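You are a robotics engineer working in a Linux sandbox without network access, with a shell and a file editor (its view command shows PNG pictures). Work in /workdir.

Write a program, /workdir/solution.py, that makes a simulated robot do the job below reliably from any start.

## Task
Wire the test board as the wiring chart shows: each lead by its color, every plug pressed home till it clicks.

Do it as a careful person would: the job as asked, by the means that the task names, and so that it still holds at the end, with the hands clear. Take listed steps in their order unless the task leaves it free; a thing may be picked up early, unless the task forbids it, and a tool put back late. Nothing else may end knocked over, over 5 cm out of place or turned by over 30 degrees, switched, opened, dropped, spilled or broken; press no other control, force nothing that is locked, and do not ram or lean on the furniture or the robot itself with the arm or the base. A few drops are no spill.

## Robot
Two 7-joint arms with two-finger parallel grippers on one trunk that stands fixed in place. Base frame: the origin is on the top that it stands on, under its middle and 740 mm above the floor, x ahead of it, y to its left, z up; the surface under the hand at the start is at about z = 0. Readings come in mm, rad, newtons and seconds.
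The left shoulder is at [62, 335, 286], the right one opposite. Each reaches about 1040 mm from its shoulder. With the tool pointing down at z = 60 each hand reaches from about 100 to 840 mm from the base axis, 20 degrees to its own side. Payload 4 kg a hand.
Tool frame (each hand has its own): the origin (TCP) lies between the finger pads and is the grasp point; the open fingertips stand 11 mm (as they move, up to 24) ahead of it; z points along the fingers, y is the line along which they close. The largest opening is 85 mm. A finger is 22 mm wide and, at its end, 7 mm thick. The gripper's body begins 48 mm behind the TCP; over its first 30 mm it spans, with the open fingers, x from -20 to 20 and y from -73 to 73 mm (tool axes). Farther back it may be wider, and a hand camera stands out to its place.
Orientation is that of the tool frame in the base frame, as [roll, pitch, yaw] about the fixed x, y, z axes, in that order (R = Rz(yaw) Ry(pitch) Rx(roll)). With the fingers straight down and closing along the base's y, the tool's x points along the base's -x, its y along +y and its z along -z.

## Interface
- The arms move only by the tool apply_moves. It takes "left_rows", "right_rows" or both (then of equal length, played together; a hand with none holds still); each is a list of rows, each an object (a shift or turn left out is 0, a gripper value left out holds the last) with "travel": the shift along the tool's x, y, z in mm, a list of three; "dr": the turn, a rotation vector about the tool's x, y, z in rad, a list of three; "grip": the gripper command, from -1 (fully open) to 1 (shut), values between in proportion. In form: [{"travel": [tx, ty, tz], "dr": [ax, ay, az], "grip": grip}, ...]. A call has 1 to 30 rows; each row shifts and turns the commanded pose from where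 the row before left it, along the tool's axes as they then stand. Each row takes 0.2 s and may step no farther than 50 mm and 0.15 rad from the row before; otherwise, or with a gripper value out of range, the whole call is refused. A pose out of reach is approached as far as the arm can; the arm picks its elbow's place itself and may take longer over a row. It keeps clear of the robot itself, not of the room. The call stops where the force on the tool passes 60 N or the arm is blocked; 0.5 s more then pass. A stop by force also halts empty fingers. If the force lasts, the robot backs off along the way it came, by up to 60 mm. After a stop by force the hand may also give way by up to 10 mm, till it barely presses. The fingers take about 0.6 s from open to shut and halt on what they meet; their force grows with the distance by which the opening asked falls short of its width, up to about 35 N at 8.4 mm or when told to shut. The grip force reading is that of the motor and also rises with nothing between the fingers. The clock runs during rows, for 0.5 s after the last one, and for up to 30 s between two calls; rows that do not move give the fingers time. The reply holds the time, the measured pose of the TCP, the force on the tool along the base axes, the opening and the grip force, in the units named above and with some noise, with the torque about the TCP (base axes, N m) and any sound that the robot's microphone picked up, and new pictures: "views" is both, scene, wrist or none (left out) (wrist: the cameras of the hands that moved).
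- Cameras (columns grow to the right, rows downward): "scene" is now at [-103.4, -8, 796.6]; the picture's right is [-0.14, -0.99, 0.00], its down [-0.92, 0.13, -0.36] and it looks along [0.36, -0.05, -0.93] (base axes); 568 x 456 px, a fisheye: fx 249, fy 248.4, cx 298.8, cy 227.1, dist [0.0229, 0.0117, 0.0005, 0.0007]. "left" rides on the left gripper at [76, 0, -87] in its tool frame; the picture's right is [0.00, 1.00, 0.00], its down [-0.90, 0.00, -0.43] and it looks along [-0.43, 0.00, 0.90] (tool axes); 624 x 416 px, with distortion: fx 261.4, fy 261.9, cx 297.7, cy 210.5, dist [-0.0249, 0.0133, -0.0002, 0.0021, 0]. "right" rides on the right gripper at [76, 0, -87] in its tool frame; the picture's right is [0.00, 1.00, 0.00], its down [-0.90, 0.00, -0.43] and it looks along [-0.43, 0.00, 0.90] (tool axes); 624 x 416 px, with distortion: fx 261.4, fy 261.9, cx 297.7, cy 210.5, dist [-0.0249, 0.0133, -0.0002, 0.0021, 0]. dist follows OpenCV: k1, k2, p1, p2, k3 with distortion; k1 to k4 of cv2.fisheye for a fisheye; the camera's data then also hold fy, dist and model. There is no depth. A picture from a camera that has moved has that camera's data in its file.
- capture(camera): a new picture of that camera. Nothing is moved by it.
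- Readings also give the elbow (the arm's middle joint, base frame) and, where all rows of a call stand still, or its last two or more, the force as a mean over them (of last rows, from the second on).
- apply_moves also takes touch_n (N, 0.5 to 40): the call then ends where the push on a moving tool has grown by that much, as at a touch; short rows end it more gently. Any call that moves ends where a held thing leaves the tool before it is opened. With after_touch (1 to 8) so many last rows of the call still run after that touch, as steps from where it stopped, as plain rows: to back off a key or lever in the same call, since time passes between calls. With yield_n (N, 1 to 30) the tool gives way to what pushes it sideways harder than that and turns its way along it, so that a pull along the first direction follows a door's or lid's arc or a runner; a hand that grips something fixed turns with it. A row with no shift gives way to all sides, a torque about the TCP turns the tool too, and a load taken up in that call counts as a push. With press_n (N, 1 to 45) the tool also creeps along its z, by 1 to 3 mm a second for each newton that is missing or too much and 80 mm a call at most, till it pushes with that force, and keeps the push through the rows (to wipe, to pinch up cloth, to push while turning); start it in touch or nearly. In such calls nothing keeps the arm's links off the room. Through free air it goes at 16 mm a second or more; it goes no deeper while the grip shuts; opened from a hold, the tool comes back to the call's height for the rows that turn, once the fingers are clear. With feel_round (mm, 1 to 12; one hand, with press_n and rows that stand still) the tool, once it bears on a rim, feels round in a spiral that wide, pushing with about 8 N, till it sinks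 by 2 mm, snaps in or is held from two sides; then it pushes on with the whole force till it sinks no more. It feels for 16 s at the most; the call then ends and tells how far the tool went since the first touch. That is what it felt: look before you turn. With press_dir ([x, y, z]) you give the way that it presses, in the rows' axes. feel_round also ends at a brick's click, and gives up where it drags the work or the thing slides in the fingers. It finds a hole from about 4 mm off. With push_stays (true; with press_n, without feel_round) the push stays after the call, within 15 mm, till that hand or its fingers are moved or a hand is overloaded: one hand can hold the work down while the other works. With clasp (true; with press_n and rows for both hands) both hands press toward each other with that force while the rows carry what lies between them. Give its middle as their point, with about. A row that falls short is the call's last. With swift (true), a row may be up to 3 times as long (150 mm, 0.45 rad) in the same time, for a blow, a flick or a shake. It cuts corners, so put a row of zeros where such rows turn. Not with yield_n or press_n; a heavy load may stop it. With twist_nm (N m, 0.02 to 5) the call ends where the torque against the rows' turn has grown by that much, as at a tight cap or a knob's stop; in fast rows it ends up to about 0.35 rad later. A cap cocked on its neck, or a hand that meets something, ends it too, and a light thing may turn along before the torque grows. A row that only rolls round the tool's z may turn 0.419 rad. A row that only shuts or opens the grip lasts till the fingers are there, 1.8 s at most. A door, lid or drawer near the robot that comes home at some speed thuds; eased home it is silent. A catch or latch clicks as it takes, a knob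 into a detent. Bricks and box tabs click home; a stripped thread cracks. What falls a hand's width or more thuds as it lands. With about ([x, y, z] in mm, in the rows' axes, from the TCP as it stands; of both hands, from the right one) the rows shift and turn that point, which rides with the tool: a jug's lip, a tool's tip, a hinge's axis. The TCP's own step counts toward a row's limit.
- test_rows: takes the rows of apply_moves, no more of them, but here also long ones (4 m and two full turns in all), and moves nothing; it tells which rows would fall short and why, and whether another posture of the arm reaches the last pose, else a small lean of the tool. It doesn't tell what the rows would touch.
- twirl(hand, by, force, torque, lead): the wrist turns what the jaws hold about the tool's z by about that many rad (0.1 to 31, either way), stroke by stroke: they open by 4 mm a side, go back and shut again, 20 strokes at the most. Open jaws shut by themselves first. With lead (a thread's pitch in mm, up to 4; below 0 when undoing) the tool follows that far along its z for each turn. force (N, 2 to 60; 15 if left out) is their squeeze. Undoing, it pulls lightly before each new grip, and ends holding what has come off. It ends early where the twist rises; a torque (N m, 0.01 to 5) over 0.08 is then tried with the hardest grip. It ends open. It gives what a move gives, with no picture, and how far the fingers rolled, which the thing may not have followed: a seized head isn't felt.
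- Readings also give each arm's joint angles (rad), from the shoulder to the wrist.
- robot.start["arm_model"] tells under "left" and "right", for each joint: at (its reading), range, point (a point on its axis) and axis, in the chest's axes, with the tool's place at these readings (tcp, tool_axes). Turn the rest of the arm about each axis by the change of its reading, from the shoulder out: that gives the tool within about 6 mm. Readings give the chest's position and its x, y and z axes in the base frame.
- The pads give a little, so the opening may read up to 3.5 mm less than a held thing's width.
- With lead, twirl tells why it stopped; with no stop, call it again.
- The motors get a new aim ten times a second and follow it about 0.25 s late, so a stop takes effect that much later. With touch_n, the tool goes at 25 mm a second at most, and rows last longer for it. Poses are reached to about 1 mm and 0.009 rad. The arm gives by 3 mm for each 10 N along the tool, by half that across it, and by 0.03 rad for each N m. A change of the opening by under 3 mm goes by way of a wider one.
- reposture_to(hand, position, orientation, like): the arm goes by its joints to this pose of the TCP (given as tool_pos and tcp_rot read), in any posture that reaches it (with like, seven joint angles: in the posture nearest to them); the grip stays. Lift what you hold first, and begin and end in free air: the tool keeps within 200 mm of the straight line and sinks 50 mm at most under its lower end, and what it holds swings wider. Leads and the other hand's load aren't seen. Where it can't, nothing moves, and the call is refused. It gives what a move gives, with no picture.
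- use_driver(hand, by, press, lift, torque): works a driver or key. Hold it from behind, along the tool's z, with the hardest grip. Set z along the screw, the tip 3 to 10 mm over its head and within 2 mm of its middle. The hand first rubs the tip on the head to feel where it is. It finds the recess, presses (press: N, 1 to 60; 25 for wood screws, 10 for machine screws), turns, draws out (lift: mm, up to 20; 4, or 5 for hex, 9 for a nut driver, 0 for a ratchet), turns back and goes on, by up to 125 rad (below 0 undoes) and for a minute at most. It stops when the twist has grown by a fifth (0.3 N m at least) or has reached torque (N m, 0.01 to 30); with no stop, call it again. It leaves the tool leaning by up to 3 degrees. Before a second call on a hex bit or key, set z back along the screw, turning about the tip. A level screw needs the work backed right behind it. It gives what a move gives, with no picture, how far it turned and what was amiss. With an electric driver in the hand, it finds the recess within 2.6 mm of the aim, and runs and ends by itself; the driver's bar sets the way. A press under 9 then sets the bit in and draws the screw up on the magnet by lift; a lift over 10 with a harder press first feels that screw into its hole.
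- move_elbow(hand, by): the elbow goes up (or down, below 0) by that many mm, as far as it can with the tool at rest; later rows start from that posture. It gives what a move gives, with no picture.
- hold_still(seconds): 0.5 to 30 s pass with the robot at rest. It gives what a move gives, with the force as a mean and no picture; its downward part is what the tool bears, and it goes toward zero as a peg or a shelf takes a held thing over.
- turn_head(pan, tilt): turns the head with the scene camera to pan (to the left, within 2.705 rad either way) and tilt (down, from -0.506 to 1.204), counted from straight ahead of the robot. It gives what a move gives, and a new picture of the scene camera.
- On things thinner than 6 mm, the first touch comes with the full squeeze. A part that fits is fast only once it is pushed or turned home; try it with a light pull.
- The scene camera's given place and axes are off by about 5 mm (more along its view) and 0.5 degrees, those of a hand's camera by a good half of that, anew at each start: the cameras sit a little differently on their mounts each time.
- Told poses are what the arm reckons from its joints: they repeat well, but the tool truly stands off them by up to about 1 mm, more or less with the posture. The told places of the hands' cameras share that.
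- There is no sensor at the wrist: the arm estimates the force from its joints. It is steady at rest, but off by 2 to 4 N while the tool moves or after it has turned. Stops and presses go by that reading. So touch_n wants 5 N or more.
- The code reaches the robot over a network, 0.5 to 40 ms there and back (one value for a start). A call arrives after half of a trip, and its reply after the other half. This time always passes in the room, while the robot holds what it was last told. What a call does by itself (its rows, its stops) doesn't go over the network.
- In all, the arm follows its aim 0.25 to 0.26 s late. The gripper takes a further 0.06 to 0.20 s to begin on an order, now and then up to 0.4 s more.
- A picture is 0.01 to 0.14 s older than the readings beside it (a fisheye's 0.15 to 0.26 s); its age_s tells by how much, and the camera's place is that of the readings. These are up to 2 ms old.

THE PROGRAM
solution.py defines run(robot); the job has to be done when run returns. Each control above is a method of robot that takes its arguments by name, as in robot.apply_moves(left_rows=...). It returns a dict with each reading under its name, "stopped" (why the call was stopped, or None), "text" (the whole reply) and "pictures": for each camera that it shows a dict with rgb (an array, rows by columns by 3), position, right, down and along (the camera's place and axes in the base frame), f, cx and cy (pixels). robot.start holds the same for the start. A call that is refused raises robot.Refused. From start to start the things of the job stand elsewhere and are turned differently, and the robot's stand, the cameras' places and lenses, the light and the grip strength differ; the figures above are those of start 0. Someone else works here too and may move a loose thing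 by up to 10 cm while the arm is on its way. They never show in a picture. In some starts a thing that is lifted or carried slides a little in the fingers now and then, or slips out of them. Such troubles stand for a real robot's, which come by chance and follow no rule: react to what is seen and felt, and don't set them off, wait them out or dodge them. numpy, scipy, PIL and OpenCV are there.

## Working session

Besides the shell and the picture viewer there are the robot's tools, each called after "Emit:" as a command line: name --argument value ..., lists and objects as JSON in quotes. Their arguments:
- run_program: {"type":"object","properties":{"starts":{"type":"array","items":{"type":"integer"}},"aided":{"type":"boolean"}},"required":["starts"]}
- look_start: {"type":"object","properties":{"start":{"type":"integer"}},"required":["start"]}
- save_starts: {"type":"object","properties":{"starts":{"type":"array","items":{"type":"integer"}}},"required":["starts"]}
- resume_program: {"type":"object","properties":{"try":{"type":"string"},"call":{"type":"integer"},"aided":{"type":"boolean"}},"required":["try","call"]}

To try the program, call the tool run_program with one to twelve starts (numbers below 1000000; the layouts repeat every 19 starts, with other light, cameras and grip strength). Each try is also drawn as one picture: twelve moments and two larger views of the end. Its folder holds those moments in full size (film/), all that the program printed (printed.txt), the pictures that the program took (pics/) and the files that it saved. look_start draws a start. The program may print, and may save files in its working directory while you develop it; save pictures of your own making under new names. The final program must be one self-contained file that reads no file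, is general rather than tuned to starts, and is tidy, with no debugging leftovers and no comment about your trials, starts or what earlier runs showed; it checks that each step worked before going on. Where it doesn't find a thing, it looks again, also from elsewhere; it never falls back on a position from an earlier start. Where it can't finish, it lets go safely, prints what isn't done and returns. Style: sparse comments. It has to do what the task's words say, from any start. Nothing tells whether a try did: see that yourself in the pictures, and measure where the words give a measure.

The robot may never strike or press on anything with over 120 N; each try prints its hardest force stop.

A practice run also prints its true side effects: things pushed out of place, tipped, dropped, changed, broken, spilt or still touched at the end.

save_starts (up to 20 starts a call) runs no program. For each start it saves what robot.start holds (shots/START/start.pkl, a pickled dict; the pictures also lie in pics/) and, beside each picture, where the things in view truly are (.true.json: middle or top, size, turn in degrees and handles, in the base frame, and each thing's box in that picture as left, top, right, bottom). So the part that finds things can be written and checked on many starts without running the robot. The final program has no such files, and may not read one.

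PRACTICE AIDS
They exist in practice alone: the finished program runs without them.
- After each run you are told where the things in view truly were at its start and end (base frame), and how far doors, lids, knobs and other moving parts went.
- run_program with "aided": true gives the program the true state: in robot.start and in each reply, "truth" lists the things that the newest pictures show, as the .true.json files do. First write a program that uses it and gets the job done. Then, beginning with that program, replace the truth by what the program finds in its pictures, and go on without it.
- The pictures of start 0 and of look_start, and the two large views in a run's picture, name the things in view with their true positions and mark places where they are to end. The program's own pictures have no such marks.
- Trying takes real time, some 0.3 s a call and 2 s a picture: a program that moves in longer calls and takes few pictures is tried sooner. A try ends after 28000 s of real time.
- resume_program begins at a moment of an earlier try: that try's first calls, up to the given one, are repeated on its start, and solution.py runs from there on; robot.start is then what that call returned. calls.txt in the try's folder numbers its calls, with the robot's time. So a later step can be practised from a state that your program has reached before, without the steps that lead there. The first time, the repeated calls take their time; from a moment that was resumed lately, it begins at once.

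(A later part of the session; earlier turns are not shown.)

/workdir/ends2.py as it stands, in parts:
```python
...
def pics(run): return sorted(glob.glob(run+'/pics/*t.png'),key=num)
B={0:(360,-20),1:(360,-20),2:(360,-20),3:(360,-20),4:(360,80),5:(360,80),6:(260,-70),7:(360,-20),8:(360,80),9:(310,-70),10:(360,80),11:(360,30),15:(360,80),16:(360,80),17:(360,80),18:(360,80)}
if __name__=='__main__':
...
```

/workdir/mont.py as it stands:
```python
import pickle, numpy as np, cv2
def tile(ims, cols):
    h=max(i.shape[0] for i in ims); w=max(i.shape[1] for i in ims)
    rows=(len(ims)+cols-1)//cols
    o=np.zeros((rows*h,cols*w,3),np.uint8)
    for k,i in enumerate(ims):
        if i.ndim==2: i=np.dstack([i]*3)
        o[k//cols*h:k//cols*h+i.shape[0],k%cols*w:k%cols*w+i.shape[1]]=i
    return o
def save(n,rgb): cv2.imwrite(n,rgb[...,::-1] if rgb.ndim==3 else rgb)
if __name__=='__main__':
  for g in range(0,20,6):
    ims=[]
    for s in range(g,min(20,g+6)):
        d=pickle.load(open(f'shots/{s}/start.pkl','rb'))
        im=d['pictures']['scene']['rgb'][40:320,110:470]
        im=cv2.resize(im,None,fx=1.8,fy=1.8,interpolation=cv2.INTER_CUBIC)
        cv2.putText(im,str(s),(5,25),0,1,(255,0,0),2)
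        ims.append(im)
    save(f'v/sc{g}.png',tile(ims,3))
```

```bash
cd /workdir && sed -i 's/11:(360,30),15/11:(360,30),12:(360,80),13:(360,80),14:(360,-20),15/' ends2.py && timeout 200 python3 ends2.py '053_*'; grep -n "slipped" solution.py; head -c 6000 runs/053_start454/calls.txt
```

```text
975:            raise Lost("the plug slipped out of the fingers")
1 1.0 s apply_moves
2 3.5 s reposture_to
3 6.0 s reposture_to
4 8.5 s reposture_to
5 9.8 s apply_moves
6 12.1 s reposture_to
7 14.3 s reposture_to
8 16.6 s reposture_to
9 17.7 s turn_head
10 19.6 s apply_moves
11 22.3 s reposture_to
12 23.1 s apply_moves
13 25.6 s reposture_to
14 28.0 s reposture_to
15 28.7 s apply_moves
16 30.2 s reposture_to
17 30.9 s apply_moves
18 32.8 s reposture_to
19 34.6 s reposture_to
20 35.4 s apply_moves
21 37.2 s reposture_to
22 38.0 s apply_moves
23 41.5 s reposture_to
24 42.2 s apply_moves
25 49.2 s reposture_to
26 50.0 s apply_moves
27 52.6 s apply_moves
28 55.6 s reposture_to
29 58.5 s reposture_to
30 61.3 s reposture_to
31 64.2 s reposture_to
32 65.0 s apply_moves
33 67.7 s reposture_to
34 68.4 s apply_moves
35 70.9 s reposture_to
36 71.7 s apply_moves
37 74.5 s reposture_to
38 75.2 s apply_moves
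39 77.1 s reposture_to
40 77.8 s apply_moves
41 79.9 s reposture_to
42 80.6 s apply_moves
43 84.1 s reposture_to
44 84.8 s apply_moves
45 93.3 s reposture_to
46 94.0 s apply_moves
47 96.9 s apply_moves
48 100.5 s reposture_to
49 101.2 s apply_moves
50 104.0 s reposture_to
51 104.7 s apply_moves
52 129.3 s reposture_to
53 133.2 s reposture_to
54 137.0 s reposture_to
55 140.9 s reposture_to
56 142.6 s reposture_to
57 144.1 s reposture_to
58 144.9 s apply_moves
59 147.9 s reposture_to
60 149.9 s reposture_to
61 150.7 s apply_moves
62 154.7 s reposture_to
63 157.3 s reposture_to
64 158.6 s apply_moves
65 159.8 s apply_moves
66 161.2 s apply_moves
67 162.8 s apply_moves
68 163.5 s apply_moves
69 165.5 s apply_moves
70 166.9 s apply_moves
71 170.0 s apply_moves
72 170.8 s apply_moves
73 173.9 s reposture_to
74 176.0 s reposture_to
75 176.9 s apply_moves
76 178.5 s apply_moves
77 179.6 s apply_moves
78 181.9 s apply_moves
79 183.3 s apply_moves
80 184.8 s apply_moves
81 186.0 s apply_moves
82 186.9 s apply_moves
83 188.4 s apply_moves
84 190.8 s apply_moves
85 192.1 s apply_moves
86 193.9 s reposture_to
87 194.7 s apply_moves
88 197.1 s reposture_to
89 197.8 s apply_moves
90 199.8 s reposture_to
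91 201.6 s reposture_to
92 202.3 s apply_moves
93 204.8 s reposture_to
94 206.9 s reposture_to
95 207.7 s apply_moves
96 209.8 s reposture_to
97 210.5 s apply_moves
98 218.3 s reposture_to
99 221.4 s reposture_to
100 222.7 s apply_moves
101 224.1 s apply_moves
102 225.0 s apply_moves
103 226.9 s apply_moves
104 228.6 s apply_moves
105 230.2 s apply_moves
106 230.9 s apply_moves
107 234.7 s apply_moves
108 236.7 s reposture_to
109 239.5 s reposture_to
110 240.4 s apply_moves
111 242.5 s apply_moves
112 244.7 s apply_moves
113 245.8 s apply_moves
114 246.8 s apply_moves
115 248.3 s apply_moves
116 251.4 s apply_moves
117 252.8 s apply_moves
118 254.9 s reposture_to
119 255.7 s apply_moves
120 259.0 s reposture_to
121 259.7 s apply_moves
122 262.5 s reposture_to
123 263.8 s apply_moves
124 265.0 s apply_moves
125 266.4 s apply_moves
126 268.0 s apply_moves
127 268.7 s apply_moves
128 270.7 s apply_moves
129 272.1 s apply_moves
130 273.2 s apply_moves
131 274.4 s apply_moves
132 275.3 s apply_moves
133 276.9 s apply_moves
134 280.0 s apply_moves
135 281.3 s apply_moves
136 284.0 s reposture_to
137 286.6 s reposture_to
138 288.9 s reposture_to
139 289.7 s apply_moves
140 291.9 s reposture_to
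141 292.6 s apply_moves
142 296.4 s reposture_to
143 298.8 s reposture_to
144 300.1 s apply_moves
145 301.3 s apply_moves
146 302.7 s apply_moves
147 304.3 s apply_moves
148 305.1 s apply_moves
149 306.9 s apply_moves
150 308.2 s apply_moves
151 311.4 s apply_moves
152 312.1 s apply_moves
153 319.7 s reposture_to
154 320.6 s apply_moves
155 322.1 s apply_moves
156 323.3 s apply_moves
157 325.6 s apply_moves
158 327.0 s apply_moves
159 328.5 s apply_moves
160 329.6 s apply_moves
161 330.6 s apply_moves
162 332.1 s apply_moves
163 334.5 s apply_moves
164 335.8 s apply_moves
165 337.3 s reposture_to
166 338.0 s apply_moves
167 340.2 s reposture_to
168 342.2 s reposture_to
169 342.9 s apply_moves
170 346.8 s reposture_to
171 347.5 s apply_moves
172 349.9 s reposture_to
173 350.7 s apply_moves
174 355.2 s reposture_to
175 355.9 s apply_moves
176 361.2 s reposture_to
177 363.9 s reposture_to
178 365.2 s apply_moves
179 366.4 s apply_moves
180 367.8 s apply_moves
181 369.3 s apply_moves
182 370.1 s apply_moves
183 372.4 s apply_moves
184 373.7 s apply_moves
185 376.9 s apply_moves
186 377.6 s apply_moves
187 381.5 s reposture_to
188 385.1 s reposture_to
189 386.0 s apply_moves
190 387.6 s apply_moves
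191 389.2 s apply_moves
192 392.1 s apply_moves
193 393.5 s apply_moves
194 395.0 s apply_moves
195 396.2 s apply_moves
196 397.1 s apply_moves
197 398.6 s apply_moves
198 401.2 s apply_moves
199 402.5 s apply_moves
200 404.1 s reposture_to
201 404.8 s apply_moves
202 407.0 s reposture_to
203 409.0 s reposture_to
204 409.8 s apply_moves
205 413.6 s reposture_to
206 414.3 s apply_moves
207 416.7 s reposture_to
208 417.5 s apply_moves
209 421.9 s reposture_to
210 422.6 s apply_moves
211 426.2 s reposture_to
212 428.5 s reposture_to
213 429.8 s apply_moves
214 431.0 s apply_moves
215 432.4 s apply_moves
216 434.0 s apply_moves
217 434.7 s apply_moves
218 436.6 s apply_moves
219 438.1 s apply_moves
220 441.3 s apply_moves
221 442.0 s apply_moves
222 445.3 s reposture_to
223 448.6 s reposture_to
224 449.6 s apply_moves
225 451.1 s apply_moves
226 452.2 s apply_moves
227 455.0 s apply_moves
228 456.3 s apply_moves
229 458.4 s apply_moves
230 459.2 s apply_moves
231 461.1 s reposture_to
232 462.9 s reposture_to
233 463.6 s apply_moves
234 464.9 s apply_moves
235 465.7 s apply_moves
236 466.5 s apply_moves
237 468.7 s apply_moves
238 471.1 s apply_moves
239 472.6 s apply_moves
240 473.9 s apply_moves
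241 475.7 s apply_moves
242 477.6 s apply_moves
243 478.8 s apply_moves
244 479.7 s apply_moves
245 481.3 s apply_moves
246 483.6 s apply_moves
247 485.0 s apply_moves
248 486.7 s reposture_to
249 487.4 s apply_moves
250 490.7 s reposture_to
251 492.1 s reposture_to
252 492.9 s apply_moves
253 502.2 s reposture_to
254
```

```bash
cd /workdir && diff v/final052.py v/final053.py
```

```text
1413a1414
>         self.balked = set()  # sockets into which no light push got the plug
1745c1746,1749
<             if self.press(arm, arm.hold.upright_at(socket - depth * Z, yaw), firmly=len(tried) > 3):
---
>             firmly = name in self.balked and len(tried) > 3
>             if self.press(arm, arm.hold.upright_at(socket - depth * Z, yaw), firmly):
>                 if firmly:
>                     print(f"The plug in {name} took a firm push: a cable may lie under it.")
1788a1793
>         self.balked.add(name)
```

View /workdir/v/a.png

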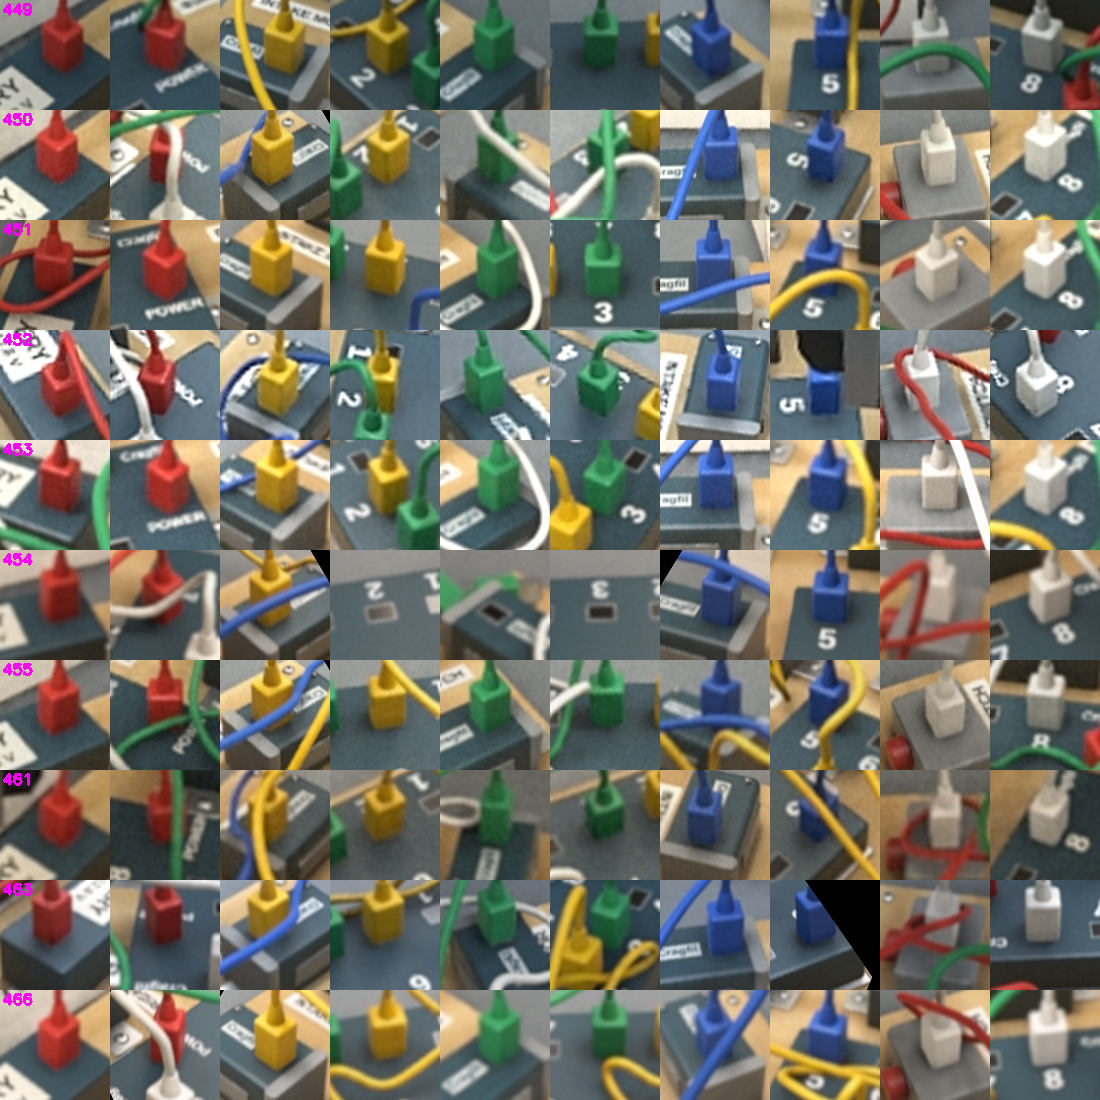

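```bash
cd /workdir && sed -n 840,1130p solution.py
```

```text
    x, y, proud, yaw = np.array(list(product((-1.5, 0, 1.5), (-1.5, 0, 1.5), range(-2, 11), yaws))).T
    places, turns = board(SOCKETS[name] + np.c_[x, y, BODY[0] + proud]), board.R @ turn(Z, yaw) @ turn(Y, 90)
    score, seen = np.sum([plug_scores(v, m, colour, places, turns, 1.8) for v, m in zip(views, mattes)], 0)
    score = score / np.maximum(seen, 1)
    return score.max(), score[proud > 3].max() - score[proud < 3].max()


class End:
    """A lead's loose end as some views show it: the plug, its cable and the other leads round it."""
    OWN = 16

    def __init__(self, views, colour, plug):
        self.views, self.colour, self.plug = views, colour, plug
        self.mattes = {c: [matte(view, c, view.scale(plug.p)) for view in views] for c in COLOURS}
        cable, shows = trace_lead(views, self.mattes[colour], plug, 30)
        self.cable = cable[np.cumsum(shows < 0.4) < 6]
        self.own = [np.zeros_like(view.open) for view in views]
        for view, own in zip(views, self.own):
            for low, high in (((-13.5, -9.3, -8.3), (13.5, 9.3, 8.3)), ((-30, -4, -4), (0, 4, 4)), ((0, -8, -6), (26, 8, 6))):
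                cv2.fillConvexPoly(own, cv2.convexHull(np.int32(view.project(plug(box_skin(low, high, 99))).round())), 1)
            line = np.int32(view.project(np.r_[plug([(-23, 0, 0)]), self.cable[:self.OWN]]).round())
            cv2.polylines(own, [line], False, 1, int(min(8 * view.scale(plug.p), 30)) + 1)
            own[:] = cv2.dilate(own, disc(1))

    def cover(self, points):
        """How surely points lie in a lead, other than in this end."""
        votes, seen = [], []
        for k, (view, own) in enumerate(zip(self.views, self.own)):
            pixels, sees = view.project(points), view.sees(points)
            behind = sample(own, pixels) > 0.5
            shows = np.array([sample(self.mattes[c][k], pixels) > 0.5 for c in COLOURS])
            votes.append(np.where(sees, np.where(behind, 0.4, shows), 1))
            seen.append(sees & ~behind)
        return np.min(votes, 0).max(0) * np.any(seen, 0)

    def crowding(self, tool, gaps):
        """A cost for leads that lie where the fingers are at these openings; a cable flat on the ground counts less."""
        fingers = tool(np.concatenate([finger_points(gap) for gap in gaps]))
        fingers = np.r_[fingers, fingers + 3 * Z]
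        return 2.2 * np.log1p(self.cover(fingers) @ np.where(fingers[:, 2] > self.plug.p[2], 1, 0.4) / 20)

    def overlying(self):
        """The colours of the leads that lie across this one."""
        path = np.r_[self.plug([(-12, 0, 0), (-18, 0, 0), (-23, 0, 0)]), self.cable]
        points, counts = np.linspace(path[:-1], path[1:], 4, endpoint=False), dict.fromkeys(COLOURS, 0)
        for k, view in enumerate(self.views):
            aside = unit(np.cross(np.diff(path, axis=0), path[1:] - view.pose.p))
            own = np.max([sample(self.mattes[self.colour][k], view.project(points + d * aside)) for d in range(-2, 3)], 0)
            gaps = points[(own < 0.4) & view.sees(points)]
            for colour in COLOURS if len(gaps) else ():
                counts[colour] += min((sample(self.mattes[colour][k], view.project(gaps)) > 0.6).sum(), 2)
        return {colour for colour, count in counts.items() if count > 2}

    def follow(self, view):
        """Finds the plug again in a closer view; True if it shows there."""
        def score(pose):
            (match,), (seen,) = plug_scores(view, image, self.colour, pose.p[None], pose.R[None], 1.8)
            return match / max(seen, 0.7)

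        def level(pose):
            return np.r_[lying(pose), pose.p[2] - old.p[2]]

        old, image = self.plug, matte(view, self.colour, view.scale(self.plug.p))
        best = fit_plug(self.views + [view], self.mattes[self.colour] + [image], self.colour, old, lying)
        if score(best) < 0.9:
            x, y, yaw = np.mgrid[-21:22:3, -21:22:3, -40:41:10].reshape(3, -1)
            places, turns = old.p + np.outer(x, X) + np.outer(y, Y), turn(Z, yaw) @ old.R
            k = (plug_scores(view, image, self.colour, places, turns, 3.0)[0] - np.hypot(x, y) / 150).argmax()
            moved = fit_plug([view], [image], self.colour, Pose(places[k], turns[k]), level)
            best = moved if score(moved) > max(score(best) + 0.08, 0.68) else best
        if score(best) > 0.45:
            self.plug = best
        return self.plug is best


# ---------------------------------------------------------------- moving

class Link:
    """Passes calls to the robot and keeps its latest readings and all that it has heard."""

    def __init__(self, robot):
        self.robot, self.readings, self.sounds = robot, dict(robot.start), ""

    def call(self, control, **arguments):
        try:
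            reply = getattr(self.robot, control)(**arguments)
        except self.robot.Refused as refusal:
            raise Trouble(f"{control} was refused: {refusal}") from None
        self.readings.update(reply)
        self.sounds += f" {reply.get('heard', '')}"
        return reply

    def heard(self, sound):
        return self.sounds.count(sound)


class Arm:
    SWIVELS = np.arange(-60, 76, 7.5)
    WEIGHTS = np.array([1.0, 1.0, 0.6, 0.8, 0.5, 0.6, 0.8])
    SIGHT = unit(np.array([-0.22, 0.0, 1.0]))

    def __init__(self, link, room, hand):
        self.link, self.room, self.hand, self.side = link, room, hand, SIDE[hand]
        self.linkage = Linkage(link.robot.start, hand)
        self.aim = self.pose
        self.eye = self.pose.local(link.robot.start["pictures"][hand]["position"])
        self.gains, self.mount = white_balance(link.robot.start["pictures"][hand]), np.zeros(6)
        self.rest = self.rods()  # where this arm waits while the other one moves
        self.board = self.other = None
        self.hold = self.tether = None  # the plug in the fingers, and where the other end of its lead is
        self.busy = False  # from opening the fingers for a lead until they have let go of it

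    def reading(self, name):
        return np.array(self.link.readings[f"{self.hand}_{name}"], float)

    @property
    def pose(self):
        return Pose(self.reading("tool_pos"), Rotation.from_euler("xyz", self.reading("tcp_rot")).as_matrix())

    @property
    def q(self):
        return self.reading("joint angles")

    @property
    def gap(self):
        return float(np.clip(self.reading("finger_gap"), 0, 85))

    def rods(self):
        points = self.linkage.forward(self.q[None])[0][0]
        return [(points[1], points[3], 58), (points[3], points[5], 58), (points[5], points[7], 80)]

    def command(self, control, **arguments):
        reply = self.link.call(control, **arguments)
        if self.hold and self.gap < 8:
            self.aim, self.hold = self.pose, None
            raise Lost("the plug slipped out of the fingers")
        return reply

    def slide(self, *goals, gap=None, step=30.0, wait=0, **options):
        """Moves in straight lines."""
        stops = [self.aim]
        for goal in goals or [self.aim]:
            start = stops[-1]
            far, angle = start.gap(goal)
            count = int(np.clip(np.ceil(max(far / step, angle / 6)), 1, (30 - wait) // max(len(goals), 1)))
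            stops += [start.toward(goal, (k + 1) / count) for k in range(count)]
        stops += stops[-1:] * wait
        rows = [{"travel": a.local(b.p).round(5).tolist(), "dr": rotvec(a.R.T @ b.R).round(7).tolist()}
                for a, b in zip(stops, stops[1:])]
        if gap is not None:
            rows[0]["grip"] = float(1 - gap / 42.5)
        reply = self.command("apply_moves", **{f"{self.hand}_rows": rows}, **options)
        cut_short = reply["stopped"] or "out of reach" in reply["text"] or "press_n" in options
        self.aim = self.pose if cut_short else stops[-1]
        return reply

    def reach(self, *goals, **options):
        reply = self.slide(*goals, **options)
        far, angle = self.pose.gap(goals[-1])
        if far > 6 or angle > 3:
            raise Trouble(f"the {self.hand} hand fell {far:.0f} mm short ({reply['stopped'] or 'out of reach'})")
        return reply

    def lower(self, goal, tolerance):
        """Goes down gently, once more with a narrower opening if a finger lands on something, and eases off what it touches."""
        touched = self.slide(goal, step=5, touch_n=10)["stopped"]
        if self.pose.gap(goal)[0] > tolerance:
            self.slide(self.aim.shifted(3 * Z))
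            self.slide(gap=min(self.gap, 19.5), wait=2)
            touched = self.slide(goal, step=3, touch_n=10)["stopped"]
        if self.pose.gap(goal)[0] > tolerance:
            raise Trouble("the fingers met something above the plug")
        if touched:
            self.slide(self.aim.shifted(0.7 * Z))

    def look(self, reply=None):
        reply = reply or self.slide(views="wrist")
        view = View(reply["pictures"][self.hand], self.gains, self.mount)
        for low, high in hand_boxes(self.gap):
            view.hide(self.pose(box_skin(low, high, 200)))
        for rod in self.other.rods() + PILLARS:
            view.hide_rod(*rod)
        return view

    def clearances(self, q):
        """For each posture: how far the hand is from things, the arm from things and the robot, the hand above leads."""
        points, _, R = self.linkage.forward(q)
        centres, radii = hand_spheres(self.gap)
        keep = (radii > 0) | (np.arange(len(radii)) % 5 == 0)
        tips = np.concatenate([box_skin(*box, 200) for box in hand_boxes(self.gap)] + [[(8, 0, 42)]])
        centres, radii = np.r_[centres[keep], tips], np.r_[radii[keep], np.zeros(len(tips))]
        hand = points[:, 7:] + centres @ R.transpose(0, 2, 1)
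        return np.stack([(self.room.distance(hand) - radii).min(1),
                         np.minimum(self.limb_clearance(q), (self.robot_distance(hand) - radii).min(1)),
                         (self.room.headroom(hand) - radii).min(1)], 1)

    def robot_distance(self, points):
        return np.min([trunk_distance(points)] + [rod_distance(points, a, b) - r for a, b, r in self.other.rest], 0)

    def limb_clearance(self, q):
        limbs = self.linkage.spheres(q)[:, 2:]
        return np.minimum(self.room.distance(limbs), self.robot_distance(limbs)).min(1) - 52

    def postures(self, *poses):
        """Postures for the first pose from which the others are reached in straight lines, and how awkward each is."""
        first, good, slack = None, True, np.inf
        for pose in poses:
            q, exists = self.linkage.postures(pose, self.SWIVELS)
            first = q if first is None else first
            slack = np.minimum(slack, self.linkage.slack(q))
            good = good & exists & (slack > 0.05) & (abs(q - first).max(1) < 1.2) & (q[:, 5] > 0.2) & (q[:, 1] > 0.08)
            if good.any():
                good[good] = self.limb_clearance(q[good]) > 22
            if not good.any():
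                break
        strain = ((self.SWIVELS - 12) / 70) ** 2 + 3 * np.maximum(0.25 - slack, 0)
        return first[good], strain[good]

    def hand_clearance(self, pose, gap):
        centres, radii = hand_spheres(gap)
        centres = pose(centres)
        near = np.min([self.room.distance(centres), centres[:, 2], self.robot_distance(centres) - 12], 0)
        return (near - radii).min()

    def leeway(self, pose, gap):
        return min(self.hand_clearance(pose, gap), self.room.distance(pose(finger_points(gap))).min())

    def winding(self, pose):
        """A cost for having the cable, which leaves the fingers on the side away from the camera, run round the hand."""
        facing = unit(-pose.R[:2, 0]) @ unit((self.tether - pose.p)[:2])
        return max(0, np.degrees(np.arccos(np.clip(facing, -1, 1))) - 80) ** 2 / 1400

    def effort(self, a, b):
        return norm((np.asarray(a)[..., None, :] - b) * self.WEIGHTS)

    def detours(self, ends):
        """Postures by way of which the arm might get from one posture to another."""
        a, b, middle = (self.linkage.pose(q) for q in (*ends, ends.mean(0)))
        stops = [self.postures(Pose((*p[:2], max(a.p[2], b.p[2]) + rise), R))[0][::3]
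                 for rise in (40, 100, 200) for p, R in ((a.p, a.R), (b.p, b.R), ((a.p + b.p) / 2, middle.R))]
        scatter = np.random.default_rng(0).normal(size=(300, 7)) * np.tile((0.15, 0.3, 0.6), 100)[:, None]
        return np.concatenate(stops + [np.linspace(*ends, 300) + scatter])

    def route(self, goal, tethered):
        """Postures to pass through, or None."""
        ends = np.array([self.q, goal])
        needed = np.minimum(self.clearances(ends).min(0) - 3, (25, 20, 0))

        def allowed(q):
            good = (self.linkage.slack(q) > 0.02) & (self.clearances(q) >= needed).all(1)
            if tethered:
                stretch = norm(self.linkage.forward(np.r_[ends, q])[0][:, 7] - self.tether)
                good &= stretch[2:] < max(stretch[:2].max() + 15, 250)
            return good

        def free(a, b):
            path = np.linspace(a, b, int(self.effort(a, b)[0] / 0.07) + 7)[1:-1]
            return allowed(path[4::5]).all() and allowed(path).all()

        if free(*ends):
            return [goal]
        stops = self.detours(ends)
        stops = np.r_[ends, stops[allowed(stops)]]
        costs = 0.4 + self.effort(stops, stops) ** 1.3
        for _ in range(300):
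            onward, way = dijkstra(costs, indices=1, return_predecessors=True)[1], [0]
            if onward[0] < 0:
                break
            while way[-1] != 1:
                way.append(onward[way[-1]])
            blocked = [(a, b) for a, b in zip(way, way[1:]) if not free(stops[a], stops[b])]
            if not blocked:
                return list(stops[way[1:]])
            for a, b in blocked:
                alike = np.outer(*np.exp(-self.effort(stops[[a, b]], stops) ** 2 / 0.3))
                costs += 0.3 * (alike + alike.T)
                costs[a, b] = costs[b, a] = np.inf
        return None

    def travel(self, goal, postures=None, tethered=False):
        """Moves through free air, by the joints, to the cheapest of the postures that has a route."""
        options, costs = postures or self.postures(goal)
        problem = "no way is free"
        for k in np.argsort(self.effort(self.q, options) + costs)[:4]:
            try:
                stops = self.route(options[k], tethered)
                for stop in stops or []:
                    count = int(self.effort(self.q[:6].tolist() + [stop[6]], stop)[0] / 0.9) + 1
                    for q in np.linspace(self.q, stop, count + 1)[1:]:
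                        self.swing(q, goal if np.allclose(q, options[k]) else self.linkage.pose(q))
                if stops:
```

```bash
cd /workdir && sed -n 1400,1968p solution.py
```

```text
# ---------------------------------------------------------------- the job

class Job:
    def __init__(self, robot):
        self.link, self.room = Link(robot), Room()
        self.left, self.right = self.arms = [Arm(self.link, self.room, hand) for hand in SIDE]
        self.left.other, self.right.other = self.right, self.left
        self.wiring = {}
        self.sightings = {colour: [] for colour in COLOURS}
        self.setbacks = dict.fromkeys(COLOURS, 0)
        self.streak = dict.fromkeys(COLOURS, 0)  # setbacks since a lead's last click
        self.seats = {}  # the hand's yaw and the kind of grip with which a plug went into each socket
        self.balked = set()  # sockets into which no light push got the plug
        self.proud = set()  # sockets in which a plug stands that has come unlatched
        self.high = {}  # sockets whose plug only looks raised: true until it has been pressed again
        self.above = {colour: set() for colour in COLOURS}  # leads seen to lie on each lead
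        self.misses, self.pinches = [], []  # where grasps failed, and where leads were towed from
        self.cover = lambda points: np.zeros(points.shape[:-1])

    def overviews(self):
        """Views of the whole table: first by the head, then by the hands."""
        for pan, tilt in ((0.0, 1.0), (0.4, 0.8), (-0.4, 0.8)):
            picture = self.link.call("turn_head", pan=pan, tilt=tilt)["pictures"]["scene"]
            view = View(picture, white_balance(picture))
            for rod in self.left.rods() + self.right.rods() + PILLARS:
                view.hide_rod(*rod)
            yield view
        for arm in self.arms:
            view = arm.look_along((420, 0, 0), 580, 180 - 20 * arm.side, 10)
            arm.park()
            yield view

    def survey(self):
        room = self.room
        for arm in self.arms:
            x, y, z = arm.pose.p
            arm.slide(Pose((min(x, 400), y, max(z, 345)), arm.pose.R), gap=32)
            arm.park()
        for scene in self.overviews():
            board = find_board(scene)
            chart = board and find_chart(scene, board)
            if chart:
                break
        else:
            raise Trouble("the board and its chart aren't to be seen")
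        room.board, room.chart, views = board, chart, [scene]
        for arm in self.arms[::-1]:
            s = arm.side
            arm.other.park()
            wide = [arm.look(), arm.look_along((250, 400 * s, 0), 400, 60 * s, 10),
                    arm.look_along(room.board((30, 320 * s, 0)), 400, 40 * s, 0), arm.look_along((210, 150 * s, 0), 360, 0, 10)]
            self.study_board(arm)
            room.board = arm.board.toward(self.right.board, 0.5)
            room.chart, scene.pose = (room.board @ board.inverse() @ pose for pose in (chart, scene.told))
            for view in wide:
                view.pose = view.told.nudged(arm.mount)
            views += wide
        self.study_chart(self.left)
        map_obstacles(views, room)
        for colour in COLOURS:
            self.sight(colour, views[2:5] + views[6:])

    def study_board(self, arm):
        for farther in (0, 30, 60):
            shots = [(arm.look_along(self.room.board((-20, 40 * arm.side, 30)), distance + farther, yaw * arm.side, lean), arm.pose)
                     for distance, yaw, lean in ((300, 10, 10), (260, 0, -12), (250, 90, 20), (260, 170, 10))]
            arm.board, arm.mount, fitting = calibrate(*zip(*shots), arm.gap, self.room.board)
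            if fitting > 40:
                arm.slide(gap=SHUT, wait=1)
                return
        raise Trouble("the board doesn't look as expected")

    def study_chart(self, arm):
        scores = []
        for count, (y, z) in enumerate(((0, 170), (-40, 70), (-70, 180), (-110, 50), (60, 130))):
            view = arm.look_along(chart_face(self.room.chart)((0, y, z)), 270, 180, 44)
            self.room.chart = fit_chart(view, self.room.chart, (12, 8, 4, 2))
            scores.append(chart_scores(view, self.room.chart))
            wiring, margin = read_chart(scores)
            if count and margin > 0.04:
                self.wiring = wiring
                return
        raise Trouble("the chart can't be read")

    def open_sockets(self, colour):
        return [name for name in self.wiring[colour] if name not in self.room.seated]

    def anchors(self, colour):
        return [self.room.socket(name) for name in self.wiring[colour] if name in self.room.seated]

    def loose(self, colour, points):
        """Whether a loose plug of this colour can be at these points."""
        free = (self.room.distance(points) > 2) & (trunk_distance(points) > 0) & (norm(points - self.room.board.p) < 720)
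        return np.all([free] + [norm(points - anchor) < LEAD_LENGTH for anchor in self.anchors(colour)], 0)

    def merit(self, score, place):
        """A plug's score, less where other things lay from the start."""
        return score - 0.2 * (self.room.clutter_distance(place[None])[0] < 6)

    def missed(self, place):
        return sum(norm(place - miss) < 20 for miss in self.misses)

    def sight(self, colour, views):
        """Notes where plugs of a colour seem to lie, the likeliest first."""
        found = [(self.merit(score, pose.p) - pose.p[2] / 150, pose.p)
                 for view in views for score, pose in find_plugs([view], colour, lambda p: self.loose(colour, p))]
        places = []
        for _, place in sorted(found, key=lambda f: -sum(max(score, 0) ** 3 for score, p in found if norm(p - f[1]) < 25)):
            if all(norm(place - other) > 25 for other in places):
                places.append(place)
        self.sightings[colour] = places[:4]

    def arm_for(self, place):
        return self.left if place[1] > self.room.board.p[1] / 2 else self.right

    def inspect(self, colour, place):
        """Plugs near a place with their merits, and the views that show them."""
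        def found(views, radius):
            plugs = find_plugs(views, colour, lambda p: self.loose(colour, p) & (norm(p - place) < radius))
            return sorted(((self.merit(score, pose.p), pose) for score, pose in plugs), key=lambda plug: -plug[0])

        arm, views = self.arm_for(place), []
        arm.other.park()
        for distance, enough in ((250, np.inf), (210, 0.7), (230, 0.5)):
            views.append(arm.look_at(place, distance, views))
            plugs = found(views, 170) if views[1:] else []
            if plugs and plugs[0][0] > enough and sum(view.sees(plugs[0][1].p) for view in views) > 1:
                return [plug for plug in plugs if plug[0] > max(0.5, 0.72 * plugs[0][0])][:len(self.open_sockets(colour))], views
            rough = found(views[-1:], 220)
            if rough and rough[0][0] > 0.4:
                place = rough[0][1].p if norm(rough[0][1].p - place) > 50 else place
            elif views[1:] and not (plugs and plugs[0][0] > 0.35):
                break
        return [], views

    def locate(self, colour):
        """The loose ends of a lead. A doubtful find counts only after a look everywhere else."""
        finds, searched = [], False
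        while all(certainty < 0.7 for certainty, *_ in finds) and (self.sightings[colour] or not searched):
            if not self.sightings[colour]:
                searched = True
                self.search(colour)
                continue
            place = self.sightings[colour].pop(0)
            if (all(norm(place - anchor) < LEAD_LENGTH + 60 for anchor in self.anchors(colour))
                    and all(norm(place - plugs[0][1].p) > 50 for _, plugs, _ in finds)):
                with suppress(Trouble):
                    plugs, views = self.inspect(colour, place)
                    finds += [(merit - 0.08 * min(self.missed(plug.p), 2), plugs, views) for merit, plug in plugs[:1]]
        if not finds:
            raise Lost("no loose plug of it is to be seen")
        _, plugs, views = max(finds, key=lambda find: find[0])
        self.sightings[colour] = [plug.p for _, plug in plugs]
        return [End(views, colour, plug) for _, plug in plugs]

    def search(self, colour):
        views = []
        for side, (x, y, distance) in product((1, -1), ((-170, 380, 340), (30, 340, 340), (-190, 120, 340), (-30, 90, 310), (60, 120, 310))):
            place = self.room.board((x, y * side, 0))
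            if all(norm(place - anchor) < LEAD_LENGTH for anchor in self.anchors(colour)):
                with suppress(Trouble):
                    self.arm_for(place).other.park()
                    views.append(self.arm_for(place).look_at(place, distance + 20 * (self.setbacks[colour] % 3), views[-1:]))
        self.sight(colour, views)

    def pick(self, colour, ends):
        """Takes up a plug and gives the arm and its socket. One that no hand can take is towed into the open."""
        place = ends[0].plug.p
        self.left.tether = self.right.tether = (self.anchors(colour) + [ends[-1].plug.p])[0]
        names, plans = sorted(self.open_sockets(colour), key=lambda name: norm(self.room.socket(name) - place)), []
        for rank, (name, arm) in enumerate(product(names, (self.arm_for(place), self.arm_for(place).other))):
            for end in ends if all(plan[0] > 6 for _, plan, *_ in plans) else ():
                if plan := plan_grasp(arm, end, name, 48 - 13 * (self.streak[colour] % 3)):
                    plan = plan[0] + 3 * self.missed(end.plug.p), *plan[1:]
                    plans.append((plan[0] + 1.5 * rank + norm(end.plug.p - self.room.socket(name)) / 40, plan, end, arm, name))
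        if all(plan[0] > 7.5 for _, plan, *_ in plans) and self.tow(ends, min([plan[0] for _, plan, *_ in plans] + [np.inf])):
            raise Trouble("its plug had to be moved to where a hand can take it")
        if not plans:
            self.streak[colour] += 1
            raise Trouble("no hand can get at its plug")
        _, (_, style, gap, postures), end, arm, name = min(plans, key=lambda plan: plan[0])
        self.cover = end.cover
        self.misses.append(end.plug.p)
        arm.other.park()
        arm.travel(self.room.above(grasp(end.plug, colour, *style)[0], GRASP_HOVER), postures)
        arm.open(gap)
        self.close_on(arm, end, *style)
        self.misses.pop()
        self.sightings[colour] = [other.plug.p for other in ends if other is not end] + [end.plug.p]
        arm.lift(self.room.above(arm.aim, 65).p[2])
        self.check_hold(arm, 1.0)
        return arm, name

    def close_on(self, arm, end, lean, height):
        """Goes down on a plug, following it if it stirs, and grips it. One that lies on an edge is tried again with the hand rolled."""
        def aimed(roll=0):
            for share, steeper in product((1, 0.6), (0, 8, -8)):
                tool, hold = grasp(end.plug, end.colour, lean - steeper, 5.5 if roll else height, share * roll)
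                if arm.leeway(tool, arm.gap) > -1.5 and len(arm.postures(tool)[0]):
                    return tool, hold
            raise Trouble("the hand has no room at the plug")

        for above in (GRASP_HOVER, 22):
            if not end.follow(arm.look(arm.reach(aimed()[0].shifted(above * Z), wait=2, views="wrist"))) and above > 22:
                raise Trouble("the plug is no longer where it was")
        for _ in range(3):
            tool, hold = aimed()
            arm.lower(tool, 4)
            end.follow(arm.look())
            if abs((end.plug.p - tool(hold.middle)) @ end.plug.R[:, 0]) < 3:
                break
            arm.slide(arm.aim.shifted(4 * Z))
        likelier = np.copysign(22, np.sin(4 * np.arctan2(*end.plug.R[2, 1:])))
        rolls = [likelier, -likelier]
        while not self.grip(arm, tool, hold):
            if not rolls or not 17 < arm.gap < 23:
                raise Trouble("the fingers didn't close on the plug's sides")
            arm.slide(gap=27, wait=2)
            tool, hold = aimed(rolls.pop(0))
            arm.reach(tool.shifted(6 * Z))
            arm.lower(tool, 4)

    def grip(self, arm, tool, hold, widest=17.4):
        """Closes softly, and squeezes only if no more than a plug's width is between the fingers."""
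        arm.slide(gap=14.5, wait=4)
        if arm.gap < widest:
            arm.slide(gap=0, wait=2)
        if 12.5 < arm.gap < 17.2:
            arm.hold = Hold(hold.colour, arm.pose.local(tool(hold.middle)) * (1, 0, 1), hold.slant, arm.gap > 15.1)
        return arm.hold

    def check_hold(self, arm, trust=0.4):
        arm.hold = arm.hold.measured(arm.look(), arm.pose, trust)

    def tow(self, ends, limit):
        """Moves a plug to open table, if there is a way that costs less than the limit."""
        plans = [(plan[0] + (arm is not self.arm_for(end.plug.p)), *plan[1:], arm, end)
                 for arm, end in product(self.arms, ends) if (plan := plan_tow(arm, end, self.pinches))]
        if all(plan[0] >= limit for plan in plans):
            return False
        _, tool, gap, postures, arm, end = min(plans, key=lambda plan: plan[0])
        self.cover = end.cover
        self.pinches.append(tool.p)
        arm.other.park()
        arm.travel(self.room.above(tool, GRASP_HOVER), postures)
        arm.open(gap)
        before = end.plug.p
        end.follow(arm.look(arm.reach(tool.shifted(35 * Z), wait=2, views="wrist")))
        following = tool.shifted((end.plug.p - before) * (1, 1, 0))
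        tool = following if arm.leeway(following.shifted(5 * Z), gap) > 1.5 else tool
        arm.reach(tool.shifted(30 * Z))
        arm.lower(tool.shifted(-3 * Z), 16)
        arm.slide(arm.aim.shifted((finger_reach(10) - finger_reach(gap)) * Z), gap=min(gap - 4, 12), wait=4)
        if arm.gap > (17.4 if end.crowding(tool, (gap, 18)) > 0.5 else 22):
            raise Trouble("the fingers closed on more than its lead")
        arm.slide(gap=0, wait=3)
        if arm.gap < 0.3:
            raise Trouble("the fingers missed its cable")
        carried, axes = arm.pose.inverse() @ end.plug, arm.aim.R
        arm.lift(self.room.above(tool, 65).p[2])
        self.lay_down(arm, end.colour, carried, axes)
        return True

    def lay_down(self, arm, colour, carried, axes):
        arm.other.tether = arm.tether
        takers = [hand for hand in self.arms if all(usual_insertions(hand, name, colour) for name in self.open_sockets(colour))]
        for _, (tool, postures) in zip(range(4), resting_places(arm, carried, axes, self.cover, takers or self.arms)):
            with suppress(Trouble):
                arm.travel(self.room.above(tool, GRASP_HOVER), postures, tethered=True)
                arm.reach(tool.shifted(25 * Z))
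                break
        arm.slide(Pose((*arm.aim.p[:2], 22), arm.aim.R), step=5, touch_n=7)
        self.sightings[colour].insert(0, arm.pose(carried.p))
        self.let_go(arm)

    def let_go(self, arm):
        arm.hold = None
        arm.slide(gap=max(arm.gap, 23), wait=2)
        arm.rise(arm.aim.p[2] + 35)
        arm.slide(gap=32)
        aside = arm.aim.shifted(35 * unit(arm.aim.R[:, 0] * (1, 1, 0)) + 50 * Z)
        if arm.hand_clearance(aside, 32) > 10 and len(arm.postures(aside)[0]):
            arm.slide(aside, step=15)
        arm.rise(LOOP_HEIGHT)
        arm.slide(gap=SHUT if arm.pose.p[2] > 200 else None, wait=1)
        arm.busy = False

    def straighten(self, arm, name):
        hold = arm.hold
        onward, plans = insertions(arm, name, hold.straightened()), []
        for arc, back, cost in stations(arm, hold) if onward else ():
            before, after = (self.room.above(pose.shifted(back), 75) for pose in (arc[0], arc[-1]))
            options, costs = arm.postures(before, arc[0], arc[-1], after)
            if len(options):
                costs = costs + chain(arm, options, onward)
                detour = norm(arm.pose.p - arc[0].p) + norm(arc[0].p - self.room.socket(name))
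                cost += detour / 120 + (arm.effort(arm.q, options) + costs).min()
                plans.append((cost, arc, back, before, after, (options, costs)))
        if not plans:
            raise Trouble(f"the plug can't be stood upright for {name}")
        _, arc, back, before, after, postures = min(plans, key=lambda plan: plan[0])
        arm.travel(before, postures, tethered=True)
        arm.reach(arc[0].shifted(back + 25 * Z))
        arm.reach(arc[0].shifted(back), step=5, touch_n=10)
        arm.reach(arc[0], gap=arm.gap - 80 / np.clip(arm.reading("grip_force"), 24, 44), wait=2)  # loose enough for the plug to turn
        gives = np.linspace(0.25, 0.08, len(arc)) * max(hold.slant - 52, 0)  # the arm gives way more to a plug that lies flatter
        arm.slide(*(pose.shifted(-by * unit(back)) for pose, by in zip(arc, gives)))
        arm.hold = hold.straightened()
        for _ in range(2):
            lag = (arm.pose(arm.hold.tip) - arc[-1](arm.hold.tip)) @ unit(back)
            if 1.2 < lag < 9:
                arm.slide(arm.aim.shifted(-0.9 * lag * unit(back)), step=1)
        arm.slide(gap=0, wait=2)
        arm.reach(arc[-1].shifted(back), after, step=12)
        self.check_hold(arm)

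    def hover(self, arm, name, hold, yaws=None, tried=()):
        """Goes above a socket and gives the hand's yaw there, if possible one unlike those tried."""
        def cost(way):
            return chain(arm, arm.q, [way]) + 4 * sum((way[0] - old + 45) % 360 < 90 for old in tried)

        ways = insertions(arm, name, hold, yaws)
        if not ways:
            raise Trouble(f"the {arm.hand} hand can't get at {name}")
        yaw, *postures = min(ways, key=cost)
        home = hold.upright_at(arm.board(SOCKETS[name]) - 2 * hold.prong[0] * Z, yaw)
        arm.travel(self.room.above(home, SOCKET_HOVER), postures, tethered=bool(arm.hold))
        return yaw

    def insert(self, arm, name, aside, tried):
        """Tries once to press the held plug home. Coming in low from aside pushes a stray cable off the socket."""
        socket, depth = arm.board(SOCKETS[name]), 2 * arm.hold.prong[0]
        yaw, hover = self.hover(arm, name, arm.hold, tried=tried), arm.aim
        tried.append(yaw)
        self.check_hold(arm)
        if abs(arm.hold.slant) < Hold.ASKEW + 6:
            shifts = [arm.board.R @ aside * sign for sign in (1, -1)]
            shift = next((s for s in shifts if arm.leeway(arm.hold.upright_at(socket + s, yaw), 16) > 2), np.zeros(3))
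            arm.reach(arm.hold.upright_at(socket + shift + 16 * Z, yaw), step=20)
            self.check_hold(arm, 1.0)
            if shift.any():
                arm.slide(*(arm.hold.upright_at(socket + share * shift + 2 * Z, yaw) for share in (1, -0.3)), step=3, touch_n=8)
            arm.reach(arm.hold.upright_at(socket + (3 if shift.any() else 7) * Z, yaw))
            self.seats[name] = yaw, arm.hold.wide
            firmly = name in self.balked and len(tried) > 3
            if self.press(arm, arm.hold.upright_at(socket - depth * Z, yaw), firmly):
                if firmly:
                    print(f"The plug in {name} took a firm push: a cable may lie under it.")
                return True
            arm.rise(hover.p[2], step=8)
            self.check_hold(arm, 0.2)
        return False

    def press(self, arm, home, firmly):
        """Pushes the plug down and feels for the socket; true once it has clicked. A light push doesn't crush a cable under it."""
        def clicked():
            return self.link.heard("snap") > clicks

        def entered():
            return -6 < arm.pose.p[2] - home.p[2] < 2 * hold.prong[0] - 3.5 and norm((arm.pose.p - home.p)[:2]) < 9

        clicks, hold = self.link.heard("snap"), arm.hold
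        push = {"press_n": 20 if firmly else 17, "press_dir": (-Z @ home.R).tolist()}
        arm.slide(home.shifted(-3 * Z), step=2.5, touch_n=7)
        if not clicked() and entered():
            arm.slide(wait=8, **push)
        if not clicked() and arm.pose.p[2] > home.p[2] - 3 and (firmly or not entered()):
            arm.slide(wait=4, feel_round=4, **push)
        for angle in (4, -8, 12, -16, 8) if firmly else (0,):
            if not clicked() and entered():
                tip, R = arm.aim(hold.tip), arm.aim.R @ turn(Y, angle)
                arm.slide(Pose(tip - R @ hold.tip, R), step=0.5, wait=3, **push)
        if clicked():
            arm.slide(gap=19, wait=1)  # a fresh grip lets a skewed plug right itself
            arm.slide(gap=0, wait=2)
            arm.slide(wait=5, yield_n=3, **dict(push, press_n=20))
        return clicked()

    def seat(self, arm, name):
        taken, colour, socket, tried = arm.hold, arm.hold.colour, self.room.socket(name) * (1, 1, 0), []
        for attempt, aside in enumerate((0 * X, 0 * X, 14 * X, 16 * Y, 0 * X)):
            if attempt in (2, 4):
                arm.hold = taken.swivelled(max(taken.slant, arm.hold.slant, 40))
            for _ in range(3):
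                if arm.hold.slant > Hold.ASKEW:
                    self.straighten(arm, name)
            if self.insert(arm, name, aside, tried):
                self.room.seated[name], self.streak[colour] = colour, 0
                self.sightings[colour] = [socket + unit(p - socket) * min(norm(p - socket), 210) for p in self.sightings[colour][:1]]
                self.let_go(arm)
                return
        self.balked.add(name)
        raise Trouble(f"the plug didn't click into {name}")

    def grip_standing(self, name):
        """Grips a plug that stands in its socket. The fingers go down beside it, clear of its cable."""
        colour, socket, (yaw, wide) = self.room.seated.pop(name), self.room.socket(name), self.seats[name]
        hold, yaws = Hold(colour, np.array([-7.0, 0, 21]), Hold.STRAIGHT, wide), [yaw, yaw + 180]
        self.left.tether = self.right.tether = socket + 200 * turn(Z, yaw)[:, 0]
        try:
            arm = self.arm_for(socket)
            arm = arm if insertions(arm, name, hold, yaws) else arm.other
            arm.other.park()
            tool = hold.upright_at(arm.board(SOCKETS[name]) + (1 - 2 * hold.prong[0]) * Z, self.hover(arm, name, hold, yaws))
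            shifts = np.outer((24, 16, 8), unit(tool.R[:, 0] * (1, 1, 0)))
            shift = next((shift for shift in shifts if arm.leeway(tool.shifted(shift), 24) > 1), np.zeros(3))
            arm.open(24)
            arm.reach(arm.aim.shifted(shift), tool.shifted(shift + 30 * Z))
            arm.lower(tool.shifted(shift), 5)
            arm.reach(arm.aim.shifted(-shift), step=3, touch_n=10)
            if not self.grip(arm, tool, hold, 18.2):
                raise Trouble(f"the fingers didn't close on the plug in {name}")
        finally:
            self.room.seated[name] = colour
        return arm

    def press_again(self, name):
        arm = self.grip_standing(name)
        arm.slide(wait=8, yield_n=3, press_n=20, press_dir=(-Z @ arm.aim.R).tolist())
        self.high[name] = False
        self.let_go(arm)

    def draw_out(self, name):
        arm = self.grip_standing(name)
        start = arm.aim
        arm.lift(start.p[2] + 15, 38)
        del self.room.seated[name]
        self.proud.discard(name)
        arm.lift(self.room.above(start, SOCKET_HOVER).p[2])
        self.check_hold(arm)
        return arm

    def lay_out(self, arm, name):
        """Lifts a held lead and lets its other end down on open table near a socket."""
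        spots, space = open_spots(self.room)
        merit = np.minimum(space, 150) - abs(norm(spots - self.room.socket(name)) - 240)
        for spot in spots[np.argsort(-merit)[:60:3]]:
            low = Pose(spot + 110 * Z, leaning(heading(spot - self.room.socket(name)), 0))
            postures = arm.postures(low.shifted(230 * Z), low)
            if len(postures[0]) and arm.hand_clearance(low, 16) > 15:
                arm.lift(340)
                arm.travel(low.shifted(230 * Z), postures)
                arm.reach(low, step=15)
                arm.tether, self.sightings[arm.hold.colour] = spot, [spot]
                self.check_hold(arm)
                return

    def review(self):
        """Looks which sockets hold their plugs, and holds that against the clicks and pops heard."""
        def surplus():
            return len(seated) - len(self.proud) - self.link.heard("snap") + self.link.heard("pop")

        def looks(places, distance, **options):
            taken = []
            for place in places:
                with suppress(Trouble):
                    taken.append(arm.look_at(place, distance, taken, **options))
            return taken

        seated, raised = self.room.seated, {}
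        arm = min(self.arms, key=lambda arm: norm(arm.pose.p - self.room.board.p))
        arm.other.park()
        views = looks(self.room.board([(0, y * arm.side, 50) for y in (80, 0, -80)]), 305)
        for colour, names in self.wiring.items() if views[1:] else ():
            for name in self.seats.keys() & names:
                score, raised[name] = standing_plug(views, colour, arm.board, name)
                if name in seated and (score < 0.3 or raised[name] > -0.015):
                    oblique = looks([self.room.socket(name) + 12 * Z] * 3, 260, leans=(-28, 48))
                    second, higher = standing_plug(oblique if oblique[1:] else oblique + views, colour, arm.board, name)
                    score, raised[name] = max(score, second), raised[name] / 2 + higher
                if name in seated and score < (0.22 if surplus() > 0 or name in self.proud else 0.1):
                    del seated[name]
                    self.proud.discard(name)
                elif name not in seated and score > 0.35:
                    seated[name] = colour
                    self.proud.update([name] if surplus() > 0 else [])
        for name in sorted(raised.keys() & seated.keys() - self.proud, key=lambda name: -raised[name]):
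            if raised[name] > 0 and surplus() > 0:
                self.proud.add(name)
            elif raised[name] > 0.015:
                self.high.setdefault(name, True)

    def unfinished(self, colour):
        return [name for name in self.wiring[colour] if name in self.proud or self.high.get(name) or name not in self.room.seated]

    def advance(self, colour):
        """Does the next plug of a lead."""
        standing = sorted((name for name in self.wiring[colour] if name in self.room.seated), key=self.proud.__contains__)
        for name in standing:
            if self.high.get(name):
                self.setbacks[colour] += 3
                self.press_again(name)
                return
        if standing and (standing[-1] in self.proud or self.streak[colour] > 2):
            name = standing[-1]
            self.setbacks[colour] += 1
            self.streak[colour] = 0
            arm = self.draw_out(name)
            if len(standing) == 1:
                self.lay_out(arm, name)
        else:
            ends = self.locate(colour)
            overlying = set().union(*(end.overlying() for end in ends)) - self.above[colour]
            self.above[colour] |= overlying
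            if any(self.unfinished(other) for other in overlying):
                return
            arm, name = self.pick(colour, ends)
        self.seat(arm, name)

    def recover(self, colour):
        for arm in self.arms:
            with suppress(*FAULTS):
                if arm.hold:
                    arm.slide(gap=0, wait=2)
                    arm.rise(self.room.above(arm.aim, 0).p[2])
                    axes = leaning(heading(-arm.aim.R[:, 0]), min(90 - arm.hold.slant, 45))
                    self.lay_down(arm, colour, arm.hold.pose, axes)
            with suppress(Trouble):
                if arm.busy:
                    self.sightings[colour].insert(0, arm.pose.p * (1, 1, 0))
                    self.let_go(arm)

    def wire(self):
        def urgency(colour):
            row = sum(SOCKETS[name][0] for name in self.wiring[colour])
            buried = any(other in pending and colour not in self.above[other] for other in self.above[colour])
            return self.setbacks[colour] // 3 + len(self.unfinished(colour)) + 2 * buried, colour != ROUND_LEAD, -row

        reviewed = False
        for _ in range(80):
            pending = [colour for colour in self.wiring if self.unfinished(colour) and self.setbacks[colour] < 12]
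            if not pending and reviewed:
                return
            doubtful = not pending
            if pending:
                colour, pops = min(pending, key=urgency), self.link.heard("pop")
                try:
                    self.advance(colour)
                except FAULTS as trouble:
                    print(f"The {colour} lead: {trouble}.")
                    self.setbacks[colour] += 1
                    self.streak[colour] += 1
                    self.recover(colour)
                    doubtful = isinstance(trouble, Lost)
                doubtful |= self.link.heard("pop") > pops
            reviewed = doubtful
            if doubtful:
                with suppress(*FAULTS):
                    self.review()


def run(robot):
    job = Job(robot)
    try:
        job.survey()
        job.wire()
    except FAULTS as trouble:
        print(f"Stopped: {trouble}.")
    for arm in job.arms:
        with suppress(Trouble):
            arm.park()
            arm.open(85)
    missing = [f"{colour} plug in {name}" for colour in job.wiring for name in job.unfinished(colour)]
    if missing or not job.wiring:
        print("Not done:", ", ".join(missing) or "no lead is wired")
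    else:
        print("All leads are wired as the chart shows.")
```

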